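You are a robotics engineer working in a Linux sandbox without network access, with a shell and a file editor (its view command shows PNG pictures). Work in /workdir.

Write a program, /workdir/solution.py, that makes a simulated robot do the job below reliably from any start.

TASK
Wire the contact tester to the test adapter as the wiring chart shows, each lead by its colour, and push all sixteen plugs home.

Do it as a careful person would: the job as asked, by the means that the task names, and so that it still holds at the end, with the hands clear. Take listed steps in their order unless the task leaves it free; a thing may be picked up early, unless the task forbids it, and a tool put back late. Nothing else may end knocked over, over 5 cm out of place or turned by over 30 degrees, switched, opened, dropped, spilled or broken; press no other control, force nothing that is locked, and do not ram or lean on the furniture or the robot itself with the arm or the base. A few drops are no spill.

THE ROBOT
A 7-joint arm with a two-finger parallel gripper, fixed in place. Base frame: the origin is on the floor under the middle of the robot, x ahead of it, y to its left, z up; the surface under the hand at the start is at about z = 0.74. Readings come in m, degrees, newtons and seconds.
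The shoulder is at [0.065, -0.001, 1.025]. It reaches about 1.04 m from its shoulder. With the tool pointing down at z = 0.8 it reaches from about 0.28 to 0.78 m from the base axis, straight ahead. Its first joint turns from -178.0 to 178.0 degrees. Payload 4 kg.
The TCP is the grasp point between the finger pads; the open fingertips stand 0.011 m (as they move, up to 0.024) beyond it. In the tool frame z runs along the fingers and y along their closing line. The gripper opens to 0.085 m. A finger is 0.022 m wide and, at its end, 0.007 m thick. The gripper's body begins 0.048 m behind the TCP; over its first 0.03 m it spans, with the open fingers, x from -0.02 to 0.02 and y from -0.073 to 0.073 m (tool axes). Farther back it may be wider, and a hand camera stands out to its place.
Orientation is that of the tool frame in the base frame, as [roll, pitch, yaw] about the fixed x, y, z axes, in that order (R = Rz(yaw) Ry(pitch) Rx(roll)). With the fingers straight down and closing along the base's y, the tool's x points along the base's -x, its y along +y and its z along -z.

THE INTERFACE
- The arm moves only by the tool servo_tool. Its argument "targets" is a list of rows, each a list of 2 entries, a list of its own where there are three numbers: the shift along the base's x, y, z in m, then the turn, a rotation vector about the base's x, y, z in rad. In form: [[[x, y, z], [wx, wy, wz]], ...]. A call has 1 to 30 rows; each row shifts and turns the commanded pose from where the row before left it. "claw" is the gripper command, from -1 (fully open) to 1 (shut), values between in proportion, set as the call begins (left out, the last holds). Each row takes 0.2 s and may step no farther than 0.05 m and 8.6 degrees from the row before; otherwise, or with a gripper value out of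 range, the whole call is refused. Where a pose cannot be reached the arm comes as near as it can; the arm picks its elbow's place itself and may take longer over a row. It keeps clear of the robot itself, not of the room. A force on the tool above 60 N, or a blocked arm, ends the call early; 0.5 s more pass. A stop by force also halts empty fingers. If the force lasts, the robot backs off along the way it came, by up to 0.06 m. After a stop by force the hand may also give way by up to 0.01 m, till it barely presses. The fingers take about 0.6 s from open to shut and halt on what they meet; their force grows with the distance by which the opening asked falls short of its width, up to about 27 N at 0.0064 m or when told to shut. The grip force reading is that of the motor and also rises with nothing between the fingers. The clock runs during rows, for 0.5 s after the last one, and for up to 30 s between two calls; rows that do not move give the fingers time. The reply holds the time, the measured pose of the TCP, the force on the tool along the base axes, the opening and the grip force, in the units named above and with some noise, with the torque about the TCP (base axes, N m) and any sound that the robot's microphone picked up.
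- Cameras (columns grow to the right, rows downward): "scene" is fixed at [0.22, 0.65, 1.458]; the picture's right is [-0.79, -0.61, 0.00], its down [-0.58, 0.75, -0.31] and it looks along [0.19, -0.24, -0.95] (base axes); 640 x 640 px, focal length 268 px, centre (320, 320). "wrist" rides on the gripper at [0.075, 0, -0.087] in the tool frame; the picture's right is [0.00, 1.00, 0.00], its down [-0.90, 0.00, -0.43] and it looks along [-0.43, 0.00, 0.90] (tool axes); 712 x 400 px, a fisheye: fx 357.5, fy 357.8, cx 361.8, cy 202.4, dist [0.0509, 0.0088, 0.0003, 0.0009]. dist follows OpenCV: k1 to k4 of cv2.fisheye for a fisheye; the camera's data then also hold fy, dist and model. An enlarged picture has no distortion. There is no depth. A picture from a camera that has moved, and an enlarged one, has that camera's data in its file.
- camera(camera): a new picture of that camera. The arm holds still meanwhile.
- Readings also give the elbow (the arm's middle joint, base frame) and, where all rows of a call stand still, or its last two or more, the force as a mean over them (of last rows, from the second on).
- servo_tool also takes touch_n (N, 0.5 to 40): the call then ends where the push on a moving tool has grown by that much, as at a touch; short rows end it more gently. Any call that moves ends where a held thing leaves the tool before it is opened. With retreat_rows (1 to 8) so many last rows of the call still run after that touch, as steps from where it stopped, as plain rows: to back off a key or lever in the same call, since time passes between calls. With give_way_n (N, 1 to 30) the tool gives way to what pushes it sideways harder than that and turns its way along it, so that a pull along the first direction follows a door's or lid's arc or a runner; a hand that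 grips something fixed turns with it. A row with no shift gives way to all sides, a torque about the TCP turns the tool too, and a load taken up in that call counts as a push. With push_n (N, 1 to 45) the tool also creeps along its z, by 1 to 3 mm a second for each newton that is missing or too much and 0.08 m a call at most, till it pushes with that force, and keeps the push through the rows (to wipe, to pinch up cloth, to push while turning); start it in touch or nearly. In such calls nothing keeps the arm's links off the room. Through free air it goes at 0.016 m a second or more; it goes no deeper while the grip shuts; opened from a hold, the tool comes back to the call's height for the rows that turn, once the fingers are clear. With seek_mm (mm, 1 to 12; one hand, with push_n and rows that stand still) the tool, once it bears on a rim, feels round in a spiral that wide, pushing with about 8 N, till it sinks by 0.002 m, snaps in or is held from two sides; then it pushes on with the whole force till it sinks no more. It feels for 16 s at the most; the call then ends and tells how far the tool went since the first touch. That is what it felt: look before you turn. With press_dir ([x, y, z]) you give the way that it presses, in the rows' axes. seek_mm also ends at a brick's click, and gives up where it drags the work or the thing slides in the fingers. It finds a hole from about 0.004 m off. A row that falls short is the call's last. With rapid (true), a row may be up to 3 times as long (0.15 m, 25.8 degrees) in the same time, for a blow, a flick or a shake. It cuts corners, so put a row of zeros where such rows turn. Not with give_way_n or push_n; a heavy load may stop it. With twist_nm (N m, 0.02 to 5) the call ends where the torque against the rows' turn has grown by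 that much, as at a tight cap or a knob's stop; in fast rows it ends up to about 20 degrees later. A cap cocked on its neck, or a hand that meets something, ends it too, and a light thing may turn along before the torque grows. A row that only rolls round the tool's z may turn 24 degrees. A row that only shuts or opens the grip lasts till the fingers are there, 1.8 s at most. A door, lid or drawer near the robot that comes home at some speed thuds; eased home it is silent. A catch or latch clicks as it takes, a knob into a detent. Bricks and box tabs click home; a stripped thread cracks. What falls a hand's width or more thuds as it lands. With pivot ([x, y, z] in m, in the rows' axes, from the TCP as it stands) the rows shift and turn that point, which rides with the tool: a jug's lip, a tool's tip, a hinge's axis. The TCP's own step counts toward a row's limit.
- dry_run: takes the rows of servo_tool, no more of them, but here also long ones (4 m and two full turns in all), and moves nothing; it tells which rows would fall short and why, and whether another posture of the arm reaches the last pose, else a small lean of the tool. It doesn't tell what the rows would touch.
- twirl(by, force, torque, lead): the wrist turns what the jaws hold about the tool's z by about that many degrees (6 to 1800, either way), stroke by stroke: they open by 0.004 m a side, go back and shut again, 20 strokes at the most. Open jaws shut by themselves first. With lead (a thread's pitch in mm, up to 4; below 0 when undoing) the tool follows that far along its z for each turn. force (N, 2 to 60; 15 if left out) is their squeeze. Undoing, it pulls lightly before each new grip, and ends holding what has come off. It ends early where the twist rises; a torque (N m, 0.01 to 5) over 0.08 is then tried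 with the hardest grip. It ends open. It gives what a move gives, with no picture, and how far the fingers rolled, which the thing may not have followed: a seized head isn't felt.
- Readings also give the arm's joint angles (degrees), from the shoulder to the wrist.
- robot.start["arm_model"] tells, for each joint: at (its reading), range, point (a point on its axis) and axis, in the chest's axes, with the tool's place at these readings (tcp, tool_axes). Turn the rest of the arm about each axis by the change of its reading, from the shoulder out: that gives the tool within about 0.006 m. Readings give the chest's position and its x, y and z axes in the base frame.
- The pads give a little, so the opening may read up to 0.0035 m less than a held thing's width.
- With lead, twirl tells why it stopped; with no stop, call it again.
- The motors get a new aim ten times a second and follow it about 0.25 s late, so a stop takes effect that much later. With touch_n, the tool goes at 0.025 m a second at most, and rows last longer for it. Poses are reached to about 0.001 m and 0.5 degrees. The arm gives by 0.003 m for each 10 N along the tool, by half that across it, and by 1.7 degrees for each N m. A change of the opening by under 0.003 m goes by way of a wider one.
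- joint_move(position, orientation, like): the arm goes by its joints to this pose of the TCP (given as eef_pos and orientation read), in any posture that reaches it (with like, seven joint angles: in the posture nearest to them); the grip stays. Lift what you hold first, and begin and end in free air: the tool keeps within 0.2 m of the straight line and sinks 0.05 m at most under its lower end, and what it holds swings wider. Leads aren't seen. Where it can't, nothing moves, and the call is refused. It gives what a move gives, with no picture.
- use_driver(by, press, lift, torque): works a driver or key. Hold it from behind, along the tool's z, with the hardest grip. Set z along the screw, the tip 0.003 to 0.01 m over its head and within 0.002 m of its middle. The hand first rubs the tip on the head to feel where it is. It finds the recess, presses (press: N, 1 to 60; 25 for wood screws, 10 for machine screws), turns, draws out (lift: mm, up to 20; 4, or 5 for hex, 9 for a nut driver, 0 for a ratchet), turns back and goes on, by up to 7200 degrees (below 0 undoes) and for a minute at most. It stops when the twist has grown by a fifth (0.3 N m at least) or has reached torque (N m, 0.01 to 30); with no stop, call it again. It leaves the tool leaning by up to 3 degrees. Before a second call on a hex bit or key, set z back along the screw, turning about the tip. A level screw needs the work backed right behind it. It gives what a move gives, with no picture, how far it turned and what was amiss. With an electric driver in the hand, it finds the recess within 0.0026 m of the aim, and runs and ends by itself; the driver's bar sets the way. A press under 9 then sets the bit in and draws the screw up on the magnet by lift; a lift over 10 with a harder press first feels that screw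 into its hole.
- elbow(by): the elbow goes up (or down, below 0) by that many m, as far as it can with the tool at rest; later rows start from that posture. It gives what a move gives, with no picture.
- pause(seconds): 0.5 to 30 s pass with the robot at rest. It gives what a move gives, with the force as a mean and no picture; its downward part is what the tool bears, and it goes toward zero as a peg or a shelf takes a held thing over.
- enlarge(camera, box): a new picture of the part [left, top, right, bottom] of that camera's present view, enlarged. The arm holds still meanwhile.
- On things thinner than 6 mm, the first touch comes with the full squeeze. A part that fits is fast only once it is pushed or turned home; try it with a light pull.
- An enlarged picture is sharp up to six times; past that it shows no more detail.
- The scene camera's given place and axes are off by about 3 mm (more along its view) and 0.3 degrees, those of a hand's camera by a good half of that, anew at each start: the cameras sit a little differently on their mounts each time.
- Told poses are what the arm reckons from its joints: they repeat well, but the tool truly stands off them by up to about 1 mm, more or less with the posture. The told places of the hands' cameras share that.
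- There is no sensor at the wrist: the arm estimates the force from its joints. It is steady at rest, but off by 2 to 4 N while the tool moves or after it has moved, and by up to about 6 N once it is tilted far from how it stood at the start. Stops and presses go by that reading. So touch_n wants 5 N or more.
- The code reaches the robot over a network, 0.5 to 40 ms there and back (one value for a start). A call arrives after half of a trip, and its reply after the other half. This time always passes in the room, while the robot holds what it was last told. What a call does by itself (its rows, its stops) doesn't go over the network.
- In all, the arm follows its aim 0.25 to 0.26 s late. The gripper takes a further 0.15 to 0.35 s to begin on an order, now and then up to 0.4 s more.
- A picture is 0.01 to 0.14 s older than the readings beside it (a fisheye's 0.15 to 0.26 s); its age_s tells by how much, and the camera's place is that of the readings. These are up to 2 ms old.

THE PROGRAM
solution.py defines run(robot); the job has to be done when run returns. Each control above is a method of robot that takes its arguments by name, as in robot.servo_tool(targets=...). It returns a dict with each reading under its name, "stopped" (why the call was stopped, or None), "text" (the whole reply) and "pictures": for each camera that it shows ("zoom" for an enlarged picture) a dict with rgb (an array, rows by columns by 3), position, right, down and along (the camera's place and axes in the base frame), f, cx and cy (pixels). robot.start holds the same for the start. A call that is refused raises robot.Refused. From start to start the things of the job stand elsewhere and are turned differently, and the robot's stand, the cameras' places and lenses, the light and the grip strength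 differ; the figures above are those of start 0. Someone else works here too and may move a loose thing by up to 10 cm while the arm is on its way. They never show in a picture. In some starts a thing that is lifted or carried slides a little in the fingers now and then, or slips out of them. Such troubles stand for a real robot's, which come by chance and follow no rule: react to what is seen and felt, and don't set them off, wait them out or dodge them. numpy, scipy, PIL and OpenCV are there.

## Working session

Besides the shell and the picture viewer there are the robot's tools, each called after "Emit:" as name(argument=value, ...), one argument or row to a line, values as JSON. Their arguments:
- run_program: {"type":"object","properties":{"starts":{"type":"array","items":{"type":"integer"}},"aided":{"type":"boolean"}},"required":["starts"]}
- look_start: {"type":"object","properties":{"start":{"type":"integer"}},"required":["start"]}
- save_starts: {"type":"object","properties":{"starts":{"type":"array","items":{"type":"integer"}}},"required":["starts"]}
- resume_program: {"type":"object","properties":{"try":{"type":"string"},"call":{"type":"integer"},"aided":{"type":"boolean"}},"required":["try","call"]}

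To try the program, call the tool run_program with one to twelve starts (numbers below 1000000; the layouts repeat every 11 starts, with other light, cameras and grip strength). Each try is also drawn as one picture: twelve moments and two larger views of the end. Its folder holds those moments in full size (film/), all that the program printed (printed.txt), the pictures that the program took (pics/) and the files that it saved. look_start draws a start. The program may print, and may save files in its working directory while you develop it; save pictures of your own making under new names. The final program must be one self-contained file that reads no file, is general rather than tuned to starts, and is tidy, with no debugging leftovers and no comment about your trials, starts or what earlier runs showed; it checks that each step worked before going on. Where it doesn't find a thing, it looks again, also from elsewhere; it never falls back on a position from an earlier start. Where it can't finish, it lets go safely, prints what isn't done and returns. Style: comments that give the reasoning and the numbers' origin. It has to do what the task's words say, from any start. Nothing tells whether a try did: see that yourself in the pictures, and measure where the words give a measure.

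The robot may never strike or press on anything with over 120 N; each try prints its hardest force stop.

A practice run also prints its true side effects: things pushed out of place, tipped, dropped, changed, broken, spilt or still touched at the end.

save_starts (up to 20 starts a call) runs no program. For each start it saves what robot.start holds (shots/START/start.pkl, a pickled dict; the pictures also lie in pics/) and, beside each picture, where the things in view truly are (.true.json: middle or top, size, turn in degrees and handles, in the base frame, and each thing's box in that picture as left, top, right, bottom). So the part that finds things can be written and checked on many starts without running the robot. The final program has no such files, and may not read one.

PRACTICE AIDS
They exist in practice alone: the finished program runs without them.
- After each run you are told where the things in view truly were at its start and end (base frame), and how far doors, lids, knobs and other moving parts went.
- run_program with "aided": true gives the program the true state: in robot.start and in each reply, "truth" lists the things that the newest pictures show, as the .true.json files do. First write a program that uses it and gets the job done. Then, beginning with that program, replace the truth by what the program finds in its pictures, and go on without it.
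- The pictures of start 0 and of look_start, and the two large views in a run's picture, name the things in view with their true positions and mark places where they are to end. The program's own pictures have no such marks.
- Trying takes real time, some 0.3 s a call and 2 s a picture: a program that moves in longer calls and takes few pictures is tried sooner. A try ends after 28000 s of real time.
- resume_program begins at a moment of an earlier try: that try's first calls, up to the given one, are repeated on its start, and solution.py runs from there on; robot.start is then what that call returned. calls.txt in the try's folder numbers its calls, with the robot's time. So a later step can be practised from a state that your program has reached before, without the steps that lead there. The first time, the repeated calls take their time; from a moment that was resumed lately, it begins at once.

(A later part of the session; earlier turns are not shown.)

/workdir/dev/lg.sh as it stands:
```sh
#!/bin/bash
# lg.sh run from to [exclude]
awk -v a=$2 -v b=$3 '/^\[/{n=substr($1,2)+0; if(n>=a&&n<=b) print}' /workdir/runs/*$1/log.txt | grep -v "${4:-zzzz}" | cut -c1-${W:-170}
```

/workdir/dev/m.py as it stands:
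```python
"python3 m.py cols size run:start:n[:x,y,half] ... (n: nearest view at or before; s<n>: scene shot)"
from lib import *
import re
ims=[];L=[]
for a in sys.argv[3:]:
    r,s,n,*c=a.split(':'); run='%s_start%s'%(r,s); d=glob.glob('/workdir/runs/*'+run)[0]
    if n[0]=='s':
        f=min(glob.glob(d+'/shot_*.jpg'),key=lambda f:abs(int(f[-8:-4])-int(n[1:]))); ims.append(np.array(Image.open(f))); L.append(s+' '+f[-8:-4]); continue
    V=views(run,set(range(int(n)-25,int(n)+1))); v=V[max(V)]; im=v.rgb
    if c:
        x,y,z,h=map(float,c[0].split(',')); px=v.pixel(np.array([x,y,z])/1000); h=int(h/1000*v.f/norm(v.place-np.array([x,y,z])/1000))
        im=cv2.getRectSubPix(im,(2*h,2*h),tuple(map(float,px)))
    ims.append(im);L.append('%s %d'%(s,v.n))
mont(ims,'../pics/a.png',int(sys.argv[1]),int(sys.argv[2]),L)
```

Emit:
run_program(
  starts=[6,17,5,16,28,39,10,32],
  aided=true,
)

```text
start 6: the program crashed; ended at 32 s after 18 calls; force stops 0; side effects: wt purple lead b is still touched; picture: runs/027_start6/film.png
truly, at the start (base frame, m): red test lead middle [0.88, 0.028, 0.744]; red test plug middle [0.76, 0.057, 0.746], turned 83.0 degrees; red test plug middle [0.774, 0.092, 0.746], turned 89.0 degrees; blue test lead middle [0.352, 0.604, 0.743]; blue test plug middle [0.419, 0.499, 0.746], turned 129.0 degrees; blue test plug middle [0.449, 0.526, 0.746], turned 128.0 degrees; yellow test lead middle [0.935, 0.117, 0.743]; yellow test plug middle [0.854, 0.207, 0.746], turned -140.0 degrees; yellow test plug middle [0.885, 0.233, 0.746], turned 158.0 degrees; green test lead middle [0.2, 0.456, 0.742]; green test plug middle [0.302, 0.386, 0.746], turned -147.0 degrees; green test plug middle [0.319, 0.423, 0.746], turned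 -155.0 degrees; white test lead middle [0.344, 0.688, 0.743]; white test plug middle [0.436, 0.604, 0.746], turned 145.0 degrees; white test plug middle [0.457, 0.638, 0.746], turned 147.0 degrees; black test lead middle [0.77, -0.071, 0.743]
truly, at the end (base frame, m): red test lead middle [0.88, 0.028, 0.744]; red test plug middle [0.76, 0.057, 0.746], turned 83.0 degrees; red test plug middle [0.774, 0.092, 0.746], turned 89.0 degrees; blue test lead middle [0.352, 0.604, 0.743]; blue test plug middle [0.419, 0.499, 0.746], turned 129.0 degrees; blue test plug middle [0.449, 0.526, 0.746], turned 128.0 degrees; yellow test lead middle [0.935, 0.117, 0.743]; yellow test plug middle [0.854, 0.207, 0.746], turned -128.0 degrees; yellow test plug middle [0.885, 0.233, 0.746], turned 160.0 degrees; green test lead middle [0.2, 0.456, 0.742]; green test plug middle [0.302, 0.386, 0.746], turned -147.0 degrees; green test plug middle [0.319, 0.423, 0.746], turned -155.0 degrees; white test lead middle [0.344, 0.688, 0.743]; white test plug middle [0.436, 0.604, 0.746], turned 145.0 degrees; white test plug middle [0.457, 0.638, 0.746], turned 147.0 degrees; black test lead middle [0.77, -0.071, 0.743]
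Traceback (most recent call last):
  File "solution.py", line 2152, in run
    w.pick(colour, plug, grasp, clutter, views); w.straighten(None)
    ~~~~~~^^^^^^^^^^^^^^^^^^^^^^^^^^^^^^^^^^^^^
  File "solution.py", line 1367, in pick
    raise Trouble("something lies under the fingers")
<run_path>.Trouble: something lies under the fingers

start 17: the program ran to its end; ended at 154 s after 62 calls; force stops 0; side effects: none; picture: runs/027_start17/film.png
truly, at the start (base frame, m): red test lead middle [0.88, 0.028, 0.744]; red test plug middle [0.76, 0.057, 0.746], turned 83.0 degrees; red test plug middle [0.774, 0.092, 0.746], turned 89.0 degrees; blue test lead middle [0.352, 0.604, 0.743]; blue test plug middle [0.419, 0.499, 0.746], turned 129.0 degrees; blue test plug middle [0.449, 0.526, 0.746], turned 128.0 degrees; yellow test lead middle [0.935, 0.117, 0.743]; yellow test plug middle [0.854, 0.207, 0.746], turned -140.0 degrees; yellow test plug middle [0.885, 0.233, 0.746], turned 158.0 degrees; green test lead middle [0.2, 0.456, 0.742]; green test plug middle [0.302, 0.386, 0.746], turned -147.0 degrees; green test plug middle [0.319, 0.423, 0.746], turned -155.0 degrees; white test lead middle [0.344, 0.688, 0.743]; white test plug middle [0.436, 0.604, 0.746], turned 145.0 degrees; white test plug middle [0.457, 0.638, 0.746], turned 147.0 degrees; black test lead middle [0.77, -0.071, 0.743]
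truly, at the end (base frame, m): red test lead middle [0.861, -0.021, 0.743]; red test plug middle [0.749, 0.022, 0.746], turned 136.0 degrees; red test plug middle [0.753, 0.036, 0.746], turned 178.0 degrees; blue test lead middle [0.352, 0.604, 0.743]; blue test plug middle [0.419, 0.499, 0.746], turned 129.0 degrees; blue test plug middle [0.449, 0.526, 0.746], turned 128.0 degrees; yellow test lead middle [0.904, 0.101, 0.743]; yellow test plug middle [0.808, 0.178, 0.746], turned 96.0 degrees; yellow test plug middle [0.841, 0.209, 0.746], turned 147.0 degrees; green test lead middle [0.2, 0.456, 0.742]; green test plug middle [0.302, 0.386, 0.746], turned -147.0 degrees; green test plug middle [0.319, 0.423, 0.746], turned -155.0 degrees; white test lead middle [0.344, 0.688, 0.743]; white test plug middle [0.436, 0.604, 0.746], turned 145.0 degrees; white test plug middle [0.457, 0.638, 0.746], turned 147.0 degrees; black test lead middle [0.77, -0.071, 0.743]

start 5: the program ran to its end; ended at 113 s after 51 calls; force stops 0; side effects: none; picture: runs/027_start5/film.png
truly, at the start (base frame, m): red test lead middle [0.772, 0.045, 0.743]; red test plug middle [0.685, 0.132, 0.746], turned -167.0 degrees; red test plug middle [0.715, 0.156, 0.746], turned -171.0 degrees; blue test lead middle [0.258, 0.66, 0.743]; blue test plug middle [0.344, 0.572, 0.746], turned 145.0 degrees; blue test plug middle [0.368, 0.604, 0.746], turned 143.0 degrees; yellow test lead middle [0.965, 0.219, 0.743]; yellow test plug middle [0.864, 0.29, 0.746], turned 147.0 degrees; yellow test plug middle [0.892, 0.319, 0.746], turned 133.0 degrees; green test lead middle [0.163, 0.491, 0.742]; green test plug middle [0.265, 0.421, 0.746], turned -136.0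 degrees; green test plug middle [0.282, 0.457, 0.746], turned -149.0 degrees; white test lead middle [0.362, 0.731, 0.743]; white test plug middle [0.457, 0.651, 0.746], turned 156.0 degrees; white test plug middle [0.477, 0.686, 0.746], turned 146.0 degrees; black test lead middle [0.736, 0.006, 0.743]
truly, at the end (base frame, m): red test lead middle [0.763, 0.039, 0.743]; red test plug middle [0.653, 0.107, 0.746], turned -152.0 degrees; red test plug middle [0.715, 0.156, 0.746], turned -159.0 degrees; blue test lead middle [0.258, 0.66, 0.743]; yellow test lead middle [0.953, 0.21, 0.743]; yellow test plug middle [0.827, 0.253, 0.746], turned 168.0 degrees; yellow test plug middle [0.892, 0.319, 0.746], turned 170.0 degrees; green test lead middle [0.163, 0.491, 0.742]; green test plug middle [0.265, 0.421, 0.746], turned -136.0 degrees; green test plug middle [0.282, 0.457, 0.746], turned -149.0 degrees; white test lead middle [0.362, 0.731, 0.743]; white test plug middle [0.457, 0.651, 0.746], turned 156.0 degrees; black test lead middle [0.731, 0.004, 0.743]; black test plug middle [0.626, 0.075, 0.746], turned 137.0 degrees; black test plug middle [0.65, 0.09, 0.746], turned -21.0 degrees; orange test lead middle [0.212, 0.6, 0.743]

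start 16: the program ran to its end; ended at 146 s after 60 calls; force stops 0; side effects: none; picture: runs/027_start16/film.png
truly, at the start (base frame, m): red test lead middle [0.772, 0.045, 0.743]; red test plug middle [0.685, 0.132, 0.746], turned -167.0 degrees; red test plug middle [0.715, 0.155, 0.746], turned -171.0 degrees; blue test lead middle [0.258, 0.66, 0.743]; blue test plug middle [0.344, 0.571, 0.746], turned 145.0 degrees; blue test plug middle [0.368, 0.604, 0.746], turned 143.0 degrees; yellow test lead middle [0.965, 0.218, 0.743]; yellow test plug middle [0.864, 0.29, 0.746], turned 147.0 degrees; yellow test plug middle [0.892, 0.319, 0.746], turned 133.0 degrees; green test lead middle [0.163, 0.491, 0.742]; green test plug middle [0.265, 0.421, 0.746], turned -136.0 degrees; green test plug middle [0.282, 0.457, 0.746], turned -149.0 degrees; white test lead middle [0.362, 0.73, 0.743]; white test plug middle [0.457, 0.651, 0.746], turned 156.0 degrees; white test plug middle [0.477, 0.686, 0.746], turned 146.0 degrees; black test lead middle [0.736, 0.006, 0.743]
truly, at the end (base frame, m): red test lead middle [0.76, 0.036, 0.743]; red test plug middle [0.648, 0.102, 0.746], turned -157.0 degrees; red test plug middle [0.715, 0.155, 0.746], turned -161.0 degrees; blue test lead middle [0.258, 0.66, 0.743]; blue test plug middle [0.344, 0.571, 0.746], turned 145.0 degrees; blue test plug middle [0.368, 0.604, 0.746], turned 143.0 degrees; yellow test lead middle [0.931, 0.186, 0.743]; yellow test plug middle [0.825, 0.254, 0.746], turned 144.0 degrees; yellow test plug middle [0.864, 0.29, 0.746], turned 127.0 degrees; green test lead middle [0.163, 0.491, 0.742]; green test plug middle [0.265, 0.421, 0.746], turned -136.0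 degrees; green test plug middle [0.282, 0.457, 0.746], turned -149.0 degrees; white test lead middle [0.362, 0.73, 0.743]; white test plug middle [0.457, 0.651, 0.746], turned 156.0 degrees; white test plug middle [0.477, 0.686, 0.746], turned 146.0 degrees; black test lead middle [0.727, 0.001, 0.743]

start 28: the program ran to its end; ended at 133 s after 61 calls; force stops 0; side effects: none; picture: runs/027_start28/film.png
truly, at the start (base frame, m): red test lead middle [0.88, 0.028, 0.744]; red test plug middle [0.76, 0.057, 0.746], turned 83.0 degrees; red test plug middle [0.774, 0.092, 0.746], turned 89.0 degrees; blue test lead middle [0.353, 0.603, 0.743]; blue test plug middle [0.419, 0.499, 0.746], turned 129.0 degrees; blue test plug middle [0.449, 0.525, 0.746], turned 128.0 degrees; yellow test lead middle [0.935, 0.117, 0.743]; yellow test plug middle [0.854, 0.207, 0.746], turned -140.0 degrees; yellow test plug middle [0.885, 0.233, 0.746], turned 158.0 degrees; green test lead middle [0.2, 0.456, 0.742]; green test plug middle [0.302, 0.386, 0.746], turned -147.0 degrees; green test plug middle [0.319, 0.423, 0.746], turned -155.0 degrees; white test lead middle [0.344, 0.688, 0.743]; white test plug middle [0.436, 0.604, 0.746], turned 145.0 degrees; white test plug middle [0.457, 0.638, 0.746], turned 147.0 degrees; black test lead middle [0.77, -0.071, 0.743]
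truly, at the end (base frame, m): red test lead middle [0.878, 0.023, 0.743]; red test plug middle [0.759, 0.055, 0.746], turned -151.0 degrees; red test plug middle [0.774, 0.092, 0.746], turned -74.0 degrees; blue test lead middle [0.353, 0.603, 0.743]; blue test plug middle [0.419, 0.499, 0.746], turned 129.0 degrees; blue test plug middle [0.449, 0.525, 0.746], turned 128.0 degrees; yellow test lead middle [0.814, 0.122, 0.749]; yellow test plug middle [0.868, 0.205, 0.746], turned -49.0 degrees; yellow test plug middle [0.906, 0.217, 0.746], turned -9.0 degrees; green test lead middle [0.2, 0.456, 0.742]; green test plug middle [0.302, 0.386, 0.746], turned -147.0 degrees; green test plug middle [0.319, 0.423, 0.746], turned -155.0 degrees; white test lead middle [0.344, 0.688, 0.743]; white test plug middle [0.436, 0.604, 0.746], turned 145.0 degrees; white test plug middle [0.457, 0.638, 0.746], turned 147.0 degrees; black test lead middle [0.77, -0.071, 0.743]

start 39: the program ran to its end; ended at 133 s after 60 calls; force stops 0; side effects: none; picture: runs/027_start39/film.png
truly, at the start (base frame, m): red test lead middle [0.88, 0.028, 0.744]; red test plug middle [0.76, 0.057, 0.746], turned 83.0 degrees; red test plug middle [0.774, 0.092, 0.746], turned 89.0 degrees; blue test lead middle [0.353, 0.603, 0.743]; blue test plug middle [0.419, 0.499, 0.746], turned 129.0 degrees; blue test plug middle [0.449, 0.525, 0.746], turned 128.0 degrees; yellow test lead middle [0.935, 0.117, 0.743]; yellow test plug middle [0.854, 0.207, 0.746], turned -140.0 degrees; yellow test plug middle [0.885, 0.233, 0.746], turned 158.0 degrees; green test lead middle [0.2, 0.456, 0.742]; green test plug middle [0.302, 0.386, 0.746], turned -147.0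 degrees; green test plug middle [0.319, 0.423, 0.746], turned -155.0 degrees; white test lead middle [0.344, 0.688, 0.743]; white test plug middle [0.436, 0.604, 0.746], turned 145.0 degrees; white test plug middle [0.457, 0.638, 0.746], turned 147.0 degrees; black test lead middle [0.77, -0.071, 0.743]
truly, at the end (base frame, m): red test lead middle [0.878, 0.025, 0.743]; red test plug middle [0.76, 0.057, 0.746], turned 158.0 degrees; red test plug middle [0.773, 0.092, 0.746], turned 144.0 degrees; blue test lead middle [0.353, 0.603, 0.743]; blue test plug middle [0.419, 0.499, 0.746], turned 129.0 degrees; blue test plug middle [0.449, 0.525, 0.746], turned 128.0 degrees; yellow test lead middle [0.841, 0.113, 0.751]; yellow test plug middle [0.878, 0.23, 0.746], turned 15.0 degrees; yellow test plug middle [0.892, 0.222, 0.746], turned 70.0 degrees; green test lead middle [0.2, 0.456, 0.742]; green test plug middle [0.302, 0.386, 0.746], turned -147.0 degrees; green test plug middle [0.319, 0.423, 0.746], turned -155.0 degrees; white test lead middle [0.344, 0.688, 0.743]; white test plug middle [0.436, 0.604, 0.746], turned 145.0 degrees; white test plug middle [0.457, 0.638, 0.746], turned 147.0 degrees; black test lead middle [0.77, -0.071, 0.743]

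start 10: the program ran to its end; ended at 127 s after 68 calls; force stops 0; side effects: none; picture: runs/027_start10/film.png
truly, at the start (base frame, m): red test lead middle [0.738, 0.087, 0.743]; red test plug middle [0.639, 0.161, 0.746], turned -54.0 degrees; red test plug middle [0.666, 0.188, 0.746], turned 137.0 degrees; blue test lead middle [0.253, 0.738, 0.743]; blue test plug middle [0.302, 0.627, 0.746], turned 62.0 degrees; blue test plug middle [0.338, 0.646, 0.746], turned 54.0 degrees; yellow test lead middle [0.874, 0.239, 0.743]; yellow test plug middle [0.759, 0.285, 0.746], turned 161.0 degrees; yellow test plug middle [0.779, 0.319, 0.746], turned 147.0 degrees; green test lead middle [0.128, 0.634, 0.743]; green test plug middle [0.172, 0.518, 0.746], turned 126.0 degrees; green test plug middle [0.207, 0.539, 0.746], turned 116.0 degrees; white test lead middle [0.26, 0.76, 0.745]; white test plug middle [0.371, 0.702, 0.746], turned 9.0 degrees; white test plug middle [0.381, 0.74, 0.746], turned 47.0 degrees; black test lead middle [0.705, 0.069, 0.743]
truly, at the end (base frame, m): red test lead middle [0.738, 0.087, 0.743]; red test plug middle [0.639, 0.161, 0.746], turned -54.0 degrees; red test plug middle [0.666, 0.188, 0.746], turned 137.0 degrees; blue test lead middle [0.3, 0.534, 0.788]; blue test plug middle [0.388, 0.51, 0.802], turned -39.0 degrees; blue test plug middle [0.306, 0.682, 0.746], turned 174.0 degrees; yellow test lead middle [0.874, 0.239, 0.743]; yellow test plug middle [0.759, 0.285, 0.746], turned 161.0 degrees; yellow test plug middle [0.779, 0.319, 0.746], turned 147.0 degrees; green test lead middle [0.128, 0.634, 0.743]; green test plug middle [0.172, 0.518, 0.746], turned 126.0 degrees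; green test plug middle [0.207, 0.539, 0.746], turned 116.0 degrees; white test lead middle [0.259, 0.757, 0.744]; white test plug middle [0.383, 0.726, 0.746], turned 180.0 degrees; white test plug middle [0.37, 0.751, 0.748], turned 10.0 degrees; black test lead middle [0.705, 0.069, 0.743]

start 32: the program ran to its end; ended at 117 s after 58 calls; force stops 0; side effects: none; picture: runs/027_start32/film.png
truly, at the start (base frame, m): red test lead middle [0.738, 0.087, 0.743]; red test plug middle [0.639, 0.161, 0.746], turned -54.0 degrees; red test plug middle [0.666, 0.188, 0.746], turned 137.0 degrees; blue test lead middle [0.253, 0.738, 0.743]; blue test plug middle [0.302, 0.627, 0.746], turned 62.0 degrees; blue test plug middle [0.338, 0.646, 0.746], turned 54.0 degrees; yellow test lead middle [0.874, 0.239, 0.743]; yellow test plug middle [0.759, 0.285, 0.746], turned 161.0 degrees; yellow test plug middle [0.779, 0.319, 0.746], turned 147.0 degrees; green test lead middle [0.128, 0.634, 0.743]; green test plug middle [0.172, 0.518, 0.746], turned 126.0 degrees; green test plug middle [0.207, 0.539, 0.746], turned 116.0 degrees; white test lead middle [0.26, 0.76, 0.745]; white test plug middle [0.371, 0.702, 0.746], turned 9.0 degrees; white test plug middle [0.381, 0.74, 0.746], turned 47.0 degrees; black test lead middle [0.705, 0.069, 0.743]
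truly, at the end (base frame, m): red test lead middle [0.738, 0.087, 0.743]; red test plug middle [0.639, 0.161, 0.746], turned -54.0 degrees; red test plug middle [0.666, 0.188, 0.746], turned 137.0 degrees; blue test lead middle [0.299, 0.53, 0.788]; blue test plug middle [0.388, 0.51, 0.802], turned -39.0 degrees; blue test plug middle [0.309, 0.674, 0.746], turned 172.0 degrees; yellow test lead middle [0.874, 0.239, 0.743]; yellow test plug middle [0.759, 0.285, 0.746], turned 161.0 degrees; yellow test plug middle [0.779, 0.319, 0.746], turned 147.0 degrees; green test lead middle [0.128, 0.634, 0.743]; green test plug middle [0.172, 0.518, 0.746], turned 126.0 degrees; green test plug middle [0.207, 0.539, 0.746], turned 116.0 degrees; white test lead middle [0.26, 0.749, 0.744]; white test plug middle [0.386, 0.726, 0.746], turned -177.0 degrees; white test plug middle [0.372, 0.751, 0.748], turned 14.0 degrees; black test lead middle [0.705, 0.069, 0.743]
```

```bash
cd /workdir; ls runs | tail -18; for s in 17 5 16; do echo == $s; grep -v "survey\|offs\|fingers\|calib\|wall" runs/027_start$s/log.txt | cut -c1-170; done; for s in 28 39 10 32; do echo == $s; grep "haul\| x \|TUG\|HEARD" runs/027_start$s/log.txt | cut -c1-170; ls runs/027_start$s/shot*; done
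```

```text
025_start45
025_start46
025_start47
025_start48
025_start49
025_start50
025_start51
025_start52
025_start53
025_start54
027_start10
027_start16
027_start17
027_start28
027_start32
027_start39
027_start5
027_start6
== 17
[9 18/16] ('sweep', -0.048, 0.055)
[13 22/21] yellow before [Plug([439.4 116.2   6.5] h167 up0 s0.93), Plug([443.3 156.1   6.5] h166 up0 s0.94)]
[13 22/27] SWEEP [-0.2185 -0.9758  0.    ] 0.0 25 0 -0.048 0.016 2.85 1904
[23 49/47] yellow after True [Plug([443.2 154.9   6.5] h166 up0 s0.95), Plug([427.7  62.5   6.5] h177 up0 s0.94)]
[23 49/52]   grasp Plug([427.7  62.5   6.5] h177 up0 s0.94) pitch 75 skew 40 lean -10 lift 0.004 ease 0.1611 cost 19.4167
[27 57/58] yellow before [Plug([427.8  62.7   6.5] h178 up0 s0.94), Plug([443.4 155.3   6.5] h166 up0 s0.95)]
[27 57/64] SWEEP [-0.2438 -0.9698  0.    ] 0.0 35 10 -0.048 0.016 3.6833 765
[36 86/83] yellow after True [Plug([429.5 107.9   6.5] h168 up0 s0.91), Plug([427.9  62.7   6.5] h179 up0 s0.91)]
[36 86/88]   grasp Plug([429.5 107.9   6.5] h168 up0 s0.91) pitch 100 skew 15 lean -20 lift 0.004 ease 0.4445 cost 13.212
[36 86/88]   grasp Plug([427.9  62.7   6.5] h179 up0 s0.91) pitch 75 skew 40 lean -10 lift 0.004 ease 0.0845 cost 15.4465
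[40 93/94] purple before [Plug([441.   31.    6.5] h-171 up0 s0.69), Plug([301.7 141.6  74.5] h2 up-14 s0.63)]
[40 93/98] SWEEP [ 0.1613 -0.9869  0.    ] 0.0 15 0 -0.048 0.016 2.35 3864
[49 119/117] purple after True [Plug([447.3 -10.4   6.5] h-161 up0 s0.68), Plug([301.6 142.   75.5] h2 up-7 s0.63)]
[49 119/121]   grasp Plug([447.3 -10.4   6.5] h-161 up0 s0.68) pitch 100 skew 0 lean 0 lift 0.002 ease 0.8455 cost 20.13
[49 119/121]   grasp Plug([301.6 142.   75.5] h2 up-7 s0.63) pitch 90 skew 0 lean 40 lift 0.004 ease 0.644 cost 12.5681
[53 126/126] red before [Plug([479.  -54.5   6.5] h-154 up0 s0.94), Plug([468.8 -33.    6.5] h-157 up0 s0.90)]
[53 126/132] SWEEP [ 0.4457 -0.8952  0.    ] 0.0 10 0 -0.048 0.016 2.1 5682
[62 154/150] red after True [Plug([495.5 -88.2   6.5] h-165 up0 s0.71), Plug([488.9 -75.7   6.5] h-163 up0 s0.70)]
[62 154/154]   grasp Plug([495.5 -88.2   6.5] h-165 up0 s0.71) pitch 90 skew 0 lean 0 lift 0.002 ease 0.4805 cost 18.7253
[62 154/154]   grasp Plug([488.9 -75.7   6.5] h-163 up0 s0.70) pitch 100 skew -15 lean 20 lift 0.004 ease 0.2548 cost 17.2813
== 5
[8 12/16] ('sweep', -0.034, 0.045)
[12 17/20] yellow before [Plug([437.3 181.4   6.5] h179 up0 s0.93), Plug([441.3 198.5  35.9] h-133 up42 s0.44)]
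[12 17/27] SWEEP [-0.0131 -0.9999  0.    ] 0.0 30 0 -0.034 0.016 3.1 614
[21 43/44] yellow after True [Plug([437.  130.5   6.5] h-168 up0 s0.94), Plug([440.8 200.7  33.4] h-137 up38 s0.47)]
[21 43/48]   grasp Plug([437.  130.5   6.5] h-168 up0 s0.94) pitch 100 skew 28 lean -20 lift 0.004 ease 0.2579 cost 25.0554
[25 49/53] yellow before [Plug([436.9 131.1   6.5] h-168 up0 s0.94)]
[29 52/57] purple before [Plug([442.7  75.1   6.5] h174 up0 s0.93), Plug([446.8 114.8   6.5] h173 up0 s0.93)]
[29 52/61] SWEEP [-0.1121 -0.9937  0.    ] 0.0 15 0 -0.034 0.016 2.35 3903
[38 79/79] purple after True [Plug([447.1 115.5   6.5] h173 up0 s0.92), Plug([437.5  31.8   6.5] h-178 up0 s0.92)]
[38 79/83]   grasp Plug([447.1 115.5   6.5] h173 up0 s0.92) pitch 100 skew 28 lean -20 lift 0.004 ease 0.4372 cost 15.4175
[38 79/83]   grasp Plug([437.5  31.8   6.5] h-178 up0 s0.92) pitch 90 skew 0 lean -10 lift 0.002 ease 0.9432 cost 5.0038
[42 86/88] red before [Plug([422.9 -56.3   6.5] h176 up0 s0.93), Plug([427.4 -19.    6.5] h167 up0 s0.94)]
[42 86/93] SWEEP [-0.0706 -0.9975  0.    ] 0.0 0 0 -0.034 0.016 1.6 5893
[51 113/111] red after True [Plug([427.3 -18.9   6.5] h168 up0 s0.94), Plug([417.6 -96.5   6.5] h-178 up0 s0.92)]
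[51 113/115]   grasp Plug([427.3 -18.9   6.5] h168 up0 s0.94) pitch 90 skew 0 lean 0 lift 0.0 ease 0.9557 cost 1.6328
[51 113/115]   grasp Plug([417.6 -96.5   6.5] h-178 up0 s0.92) pitch 55 skew 28 lean 0 lift 0.004 ease 1.0 cost 8.7458
== 16
[7 11/11] ('sweep', -0.048, 0.055)
[12 17/17] yellow before [Plug([437.8 179.4   6.5] h180 up0 s0.91), Plug([459.4 221.3   6.5] h15 up0 s0.41)]
[12 17/22] SWEEP [-0.0024 -1.      0.    ] 0.0 35 10 -0.048 0.016 3.6833 582
[21 44/40] yellow after True [Plug([437.9 219.5   6.5] h180 up0 s0.95), Plug([436.1 127.    6.5] h-176 up0 s0.94)]
[21 44/45]   grasp Plug([436.1 127.    6.5] h-176 up0 s0.94) pitch 100 skew 40 lean -20 lift 0.004 ease 0.0552 cost 20.4509
[25 52/51] yellow before [Plug([435.9 127.    6.5] h-176 up0 s0.94), Plug([437.7 219.1   6.5] h-179 up0 s0.94)]
[25 52/55] SWEEP [ 0.0214 -0.9998  0.    ] 30.0 45 20 -0.048 0.016 4.5167 72
[34 79/74] yellow after True [Plug([437.8 178.5   6.5] h172 up0 s0.94), Plug([436.1 126.4   6.5] h-175 up0 s0.92)]
[34 79/78]   grasp Plug([436.1 126.4   6.5] h-175 up0 s0.92) pitch 100 skew 28 lean -20 lift 0.004 ease 0.2921 cost 20.7528
[38 87/84] purple before [Plug([443.4  72.7   6.5] h173 up0 s0.88), Plug([447.  112.9   6.5] h173 up0 s0.89)]
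[38 87/88] SWEEP [-0.1171 -0.9931  0.    ] 0.0 15 0 -0.048 0.016 2.35 3494
[47 113/106] purple after True [Plug([447.5 112.    6.5] h173 up0 s0.87), Plug([437.4  22.6   6.5] h179 up0 s0.87)]
[47 113/110]   grasp Plug([447.5 112.    6.5] h173 up0 s0.87) pitch 100 skew 28 lean -20 lift 0.004 ease 0.4207 cost 15.4672
[47 113/110]   grasp Plug([437.4  22.6   6.5] h179 up0 s0.87) pitch 90 skew 0 lean 0 lift 0.0 ease 0.0627 cost 4.3118
[51 120/115] red before [Plug([422.9 -59.    6.5] h176 up0 s0.83), Plug([427.7 -21.9   6.5] h167 up0 s0.86)]
[51 120/119] SWEEP [-0.0741 -0.9972  0.    ] 0.0 0 0 -0.048 0.016 1.6 5913
[60 146/138] red after True [Plug([427.6 -21.7   6.5] h167 up0 s0.81), Plug([ 418.  -106.9    6.5] h-177 up0 s0.79)]
[60 146/141]   grasp Plug([427.6 -21.7   6.5] h167 up0 s0.81) pitch 90 skew 0 lean 0 lift 0.0 ease 0.9168 cost 1.7496
[60 146/141]   grasp Plug([ 418.  -106.9    6.5] h-177 up0 s0.79) pitch 55 skew 28 lean 0 lift 0.002 ease 1.0 cost 9.1792
== 28
[8 13/16] ('haul', 'purple', 'E')
[12 17/22] purple x [Plug([445.2  60.8   6.5] h-177 up0 s0.87), Plug([439.8  31.1   6.5] h-172 up0 s0.87)]
[25 50/68]   haul [0.6149 0.0699 0.    ] [0.47 0.04 0.  ] 0.47 0.0021 [ 0.8138  0.4698 -0.342 ]
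[51 114/172] HEARD snap
[61 133/187] purple x [Plug([474.   14.1   6.5] h33 up0 s0.92)]
runs/027_start28/shot_0031.jpg
runs/027_start28/shot_0038.jpg
== 39
[7 11/13] ('haul', 'purple', 'E')
[11 16/17] purple x [Plug([445.5  61.3   6.5] h-177 up0 s0.90), Plug([440.2  31.7   6.5] h-172 up0 s0.90)]
[25 50/64]   haul [0.6153 0.0698 0.    ] [0.47 0.04 0.  ] 0.47 0.0305 [ 0.8138  0.4698 -0.342 ]
[50 113/160] HEARD snap
[60 133/173] purple x [Plug([515.1   3.8   6.5] h29 up0 s0.86)]
runs/027_start39/shot_0031.jpg
runs/027_start39/shot_0037.jpg
== 10
[8 12/13] ('haul', 'blue', '2')
[12 17/19] blue x [Plug([-92.6  62.9   6.5] h-11 up0 s0.90), Plug([-104.7   23.5    6.5] h-5 up0 s0.88)]
[24 42/53]   haul [-0.2595  0.0948  0.    ] [-0.13  0.03  0.  ] 0.47 0.6952 [-0.8138  0.4698 -0.342 ]
[59 111/150] HEARD snap
[68 127/162] blue x [Plug([-136.2   61.8    6.5] h129 up0 s0.86), Plug([ 22.2  -3.3 126.8] h3 up-44 s0.71)]
runs/027_start10/shot_0030.jpg
runs/027_start10/shot_0036.jpg
== 32
[8 13/13] ('haul', 'blue', '2')
[12 18/19] blue x [Plug([-92.7  61.3   6.5] h-11 up0 s0.93), Plug([-104.7   22.     6.5] h-5 up0 s0.91)]
[24 44/54]   haul [-0.2597  0.093   0.    ] [-0.13  0.03  0.  ] 0.47 0.6582 [-0.75   0.433 -0.5  ]
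[49 101/138] HEARD snap
[58 117/151] blue x [Plug([-128.    57.4    6.5] h126 up0 s0.90), Plug([ 24.6  -4.2 121.7] h1 up-43 s0.67)]
runs/027_start32/shot_0030.jpg
runs/027_start32/shot_0036.jpg
```

```bash
cd /workdir/dev; python3 m.py 4 450 027:28:s31 027:28:61 027:39:s31 027:39:60 027:10:68 027:32:58 027:17:23 027:16:34
```

```text
(no output)
```

View /workdir/pics/a.png

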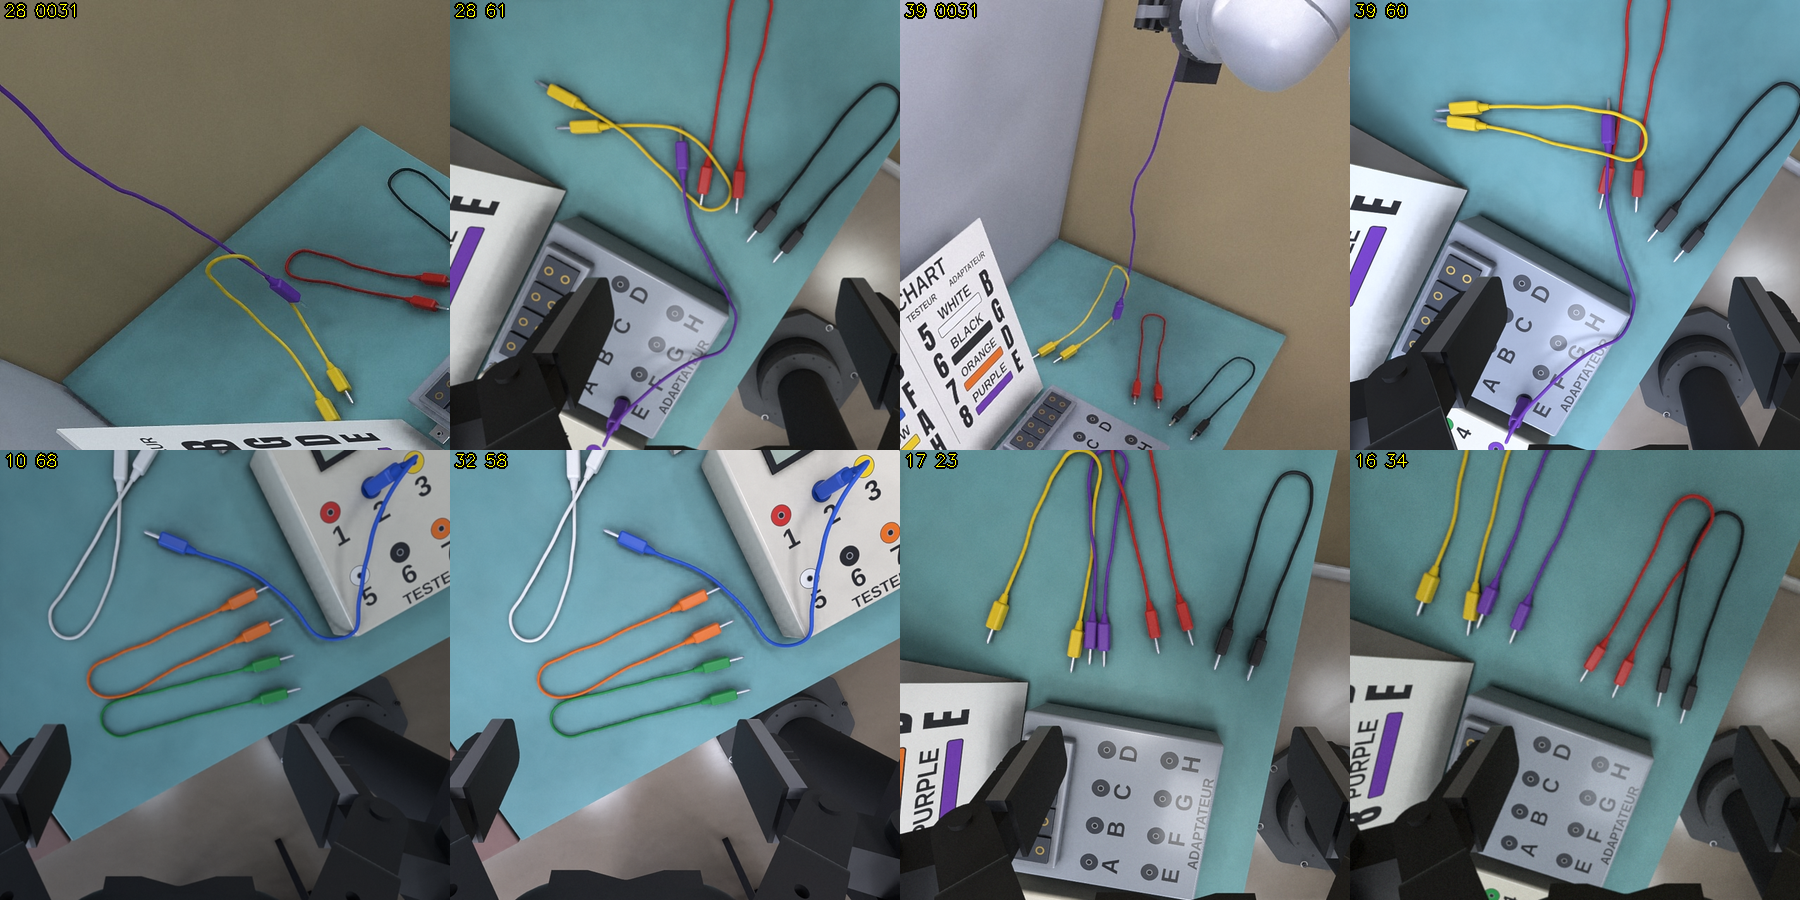

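```bash
cd /workdir; ls runs/025_start54/film | head -20; python3 -c "
from PIL import Image
im=Image.open('runs/025_start54/film.png'); print(im.size); im.thumbnail((1300,1300)); im.save('pics/b.png')"
```

```text
00_0s.png
01_54s.png
02_119s.png
03_219s.png
04_350s.png
05_556s.png
06_858s.png
07_1058s.png
08_1318s.png
09_1638s.png
10_2128s.png
11_2528s.png
(1280, 1000)
```

View /workdir/pics/b.png

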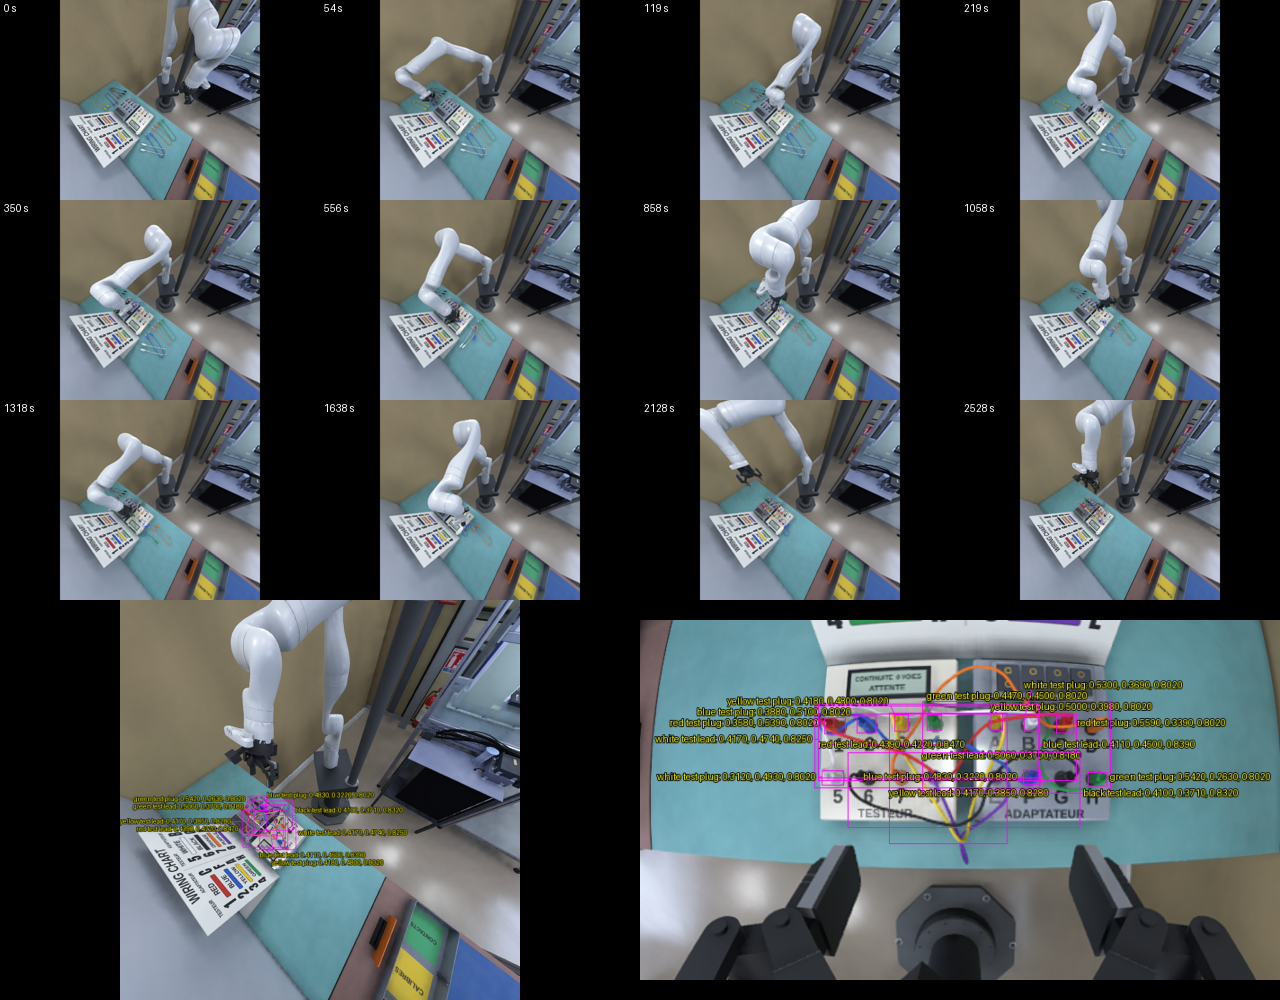

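```bash
cd /workdir; W=190 dev/lg.sh 025_start48 251 257 survey;  W=190 dev/lg.sh 025_start45 250 276 survey; W=190 dev/lg.sh 025_start52 331 337 survey; W=190 dev/lg.sh 025_start49 163 190 survey; cd dev; python3 m.py 4 450 025:48:251 025:48:254 025:45:250 025:45:253 025:45:276 025:52:331 025:52:334 025:49:163
```

```text
[251 579/692] blue x [Plug([-151.2   37.8    6.5] h136 up0 s0.67)]
[251 579/696]   grasp Plug([-151.2   37.8    6.5] h136 up0 s0.67) pitch 90 skew 15 lean 0 lift 0.002 ease 1.0 cost 2.7456
[253 586/701]   sharp Plug([-151.    37.8    6.5] h135 up0 s0.61) Plug([-149.2   38.    13.1] h132 up-10 s0.60)
[253 586/701]   close Plug([-149.2   38.    13.1] h132 up-10 s0.61) 0.6867
[253 586/701]   grasp Plug([-149.2   38.    13.1] h132 up-10 s0.61) pitch 75 skew 0 lean 0 lift 0.0 ease 1.0 cost 0.55
[257 593/704]   gripped 0.0003 [-0.0009  0.0016  0.0057] [-0.9409  0.1886  3.88  ] [67.9 56.3 -2.5 66.4  0.8 52.1 17.2] 14.1
[257 593/704] TROUBLE the fingers don't hold the plug's body
[250 571/669] blue x [Plug([-112.9   33.4    6.5] h124 up0 s0.69)]
[250 571/671]   grasp Plug([-112.9   33.4    6.5] h124 up0 s0.69) pitch 90 skew 0 lean 0 lift 0.0 ease 1.0 cost 0.2
[253 578/676]   sharp Plug([-113.7   32.1   14. ] h126 up7 s0.69) Plug([-113.9   31.8    9.5] h128 up1 s0.61)
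[253 578/676]   close Plug([-113.9   31.8    9.5] h128 up1 s0.69) 0.7307
[253 578/676]   grasp Plug([-113.9   31.8    9.5] h128 up1 s0.69) pitch 90 skew 0 lean 0 lift 0.0 ease 1.0 cost 0.2
[257 584/679]   gripped 0.0184 [ 0.0004 -0.0001  0.0005] [-1.7597  0.5055  0.33  ] [ 50.4  57.7 -25.2  71.5  25.8  54.9   3.3] 39.5
[257 584/679]   swivel 0.044 0.2108 90.0009
[264 621/718]   swivelled [0.774  0.068  0.6242] [ 0.0728  1.0605 -2.4   ] 7.1866 0.0184
[266 624/720] TROUBLE the plug is held by its edges
[276 652/746] blue x [Plug([-134.6   50.4    6.5] h38 up0 s0.92)]
[276 652/749]   grasp Plug([-134.6   50.4    6.5] h38 up0 s0.92) pitch 90 skew 0 lean 0 lift 0.0 ease 1.0 cost 0.2
[276 652/749] UNDER white
[331 799/878] green x [Plug([-125.2   16.4    6.5] h134 up0 s0.84)]
[331 799/879]   grasp Plug([-125.2   16.4    6.5] h134 up0 s0.84) pitch 90 skew 0 lean 0 lift 0.0 ease 1.0 cost 0.2
[334 807/885]   sharp Plug([-125.    16.2    6.5] h134 up0 s0.86) Plug([-125.5   15.2    9.5] h132 up-7 s0.56)
[334 807/885]   close Plug([-125.5   15.2    9.5] h132 up-7 s0.86) 0.7692
[334 807/885]   grasp Plug([-125.5   15.2    9.5] h132 up-7 s0.86) pitch 90 skew 0 lean 0 lift 0.0 ease 1.0 cost 0.2
[337 812/887]   touched 0.008
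[337 812/887] TROUBLE something lies under the fingers
[163 369/451] yellow x [Plug([470.8  67.1   6.5] h-134 up0 s0.91), Plug([438.1 212.4  18. ] h-169 up12 s0.77)]
[163 369/457]   grasp Plug([470.8  67.1   6.5] h-134 up0 s0.91) pitch 112 skew 15 lean 0 lift 0.0 ease 0.8924 cost 9.8016
[163 369/458]   sharp Plug([438.1 212.4  18. ] h-169 up12 s0.77) Plug([437.8 213.   17.8] h-170 up12 s0.64)
[163 369/458]   grasp Plug([437.8 213.   17.8] h-170 up12 s0.77) pitch 100 skew 0 lean -40 lift 0.002 ease 0.0501 cost 15.1831
[166 382/464]   sharp Plug([470.6  67.1   6.5] h-134 up0 s0.87) Plug([470.1  67.    5.2] h-134 up0 s0.72)
[166 382/464]   close Plug([470.1  67.    6.5] h-134 up0 s0.87) 0.8372
[166 382/464]   grasp Plug([470.1  67.    6.5] h-134 up0 s0.87) pitch 112 skew 15 lean 0 lift 0.0 ease 0.8963 cost 9.79
[171 388/470]   gripped 0.0133 [-0.0002  0.0005  0.0011] [-0.3322 -0.0646  0.9   ] [ 12.4  67.  -17.   50.6  36.5  48.6 128.4] 39.9
[171 388/470] TROUBLE the plug has to be put down and taken anew
[183 421/496] yellow x [Plug([492.2  18.9   6.5] h-142 up0 s0.94), Plug([436.1 219.2   6.5] h159 up0 s0.67)]
[183 421/500]   grasp Plug([492.2  18.9   6.5] h-142 up0 s0.94) pitch 100 skew 15 lean 0 lift 0.0 ease 0.5169 cost 6.3281
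[186 433/507]   sharp Plug([492.2  19.2   6.5] h-142 up0 s0.91) Plug([491.5  19.1   7.1] h-142 up0 s0.76)
[186 433/507]   close Plug([491.5  19.1   6.5] h-142 up0 s0.91) 0.8768
[186 433/507]   grasp Plug([491.5  19.1   6.5] h-142 up0 s0.91) pitch 100 skew 15 lean 0 lift 0.0 ease 0.5167 cost 6.3287
[190 438/510]   gripped 0.0133 [0.0032 0.0007 0.0013] [-0.5856 -0.4612  0.26  ] [  8.6  71.1 -15.5  36.7  22.5  65.6 137.4] 40.1
[190 438/510]   swivel -0.011 0.6614 100.4261
```

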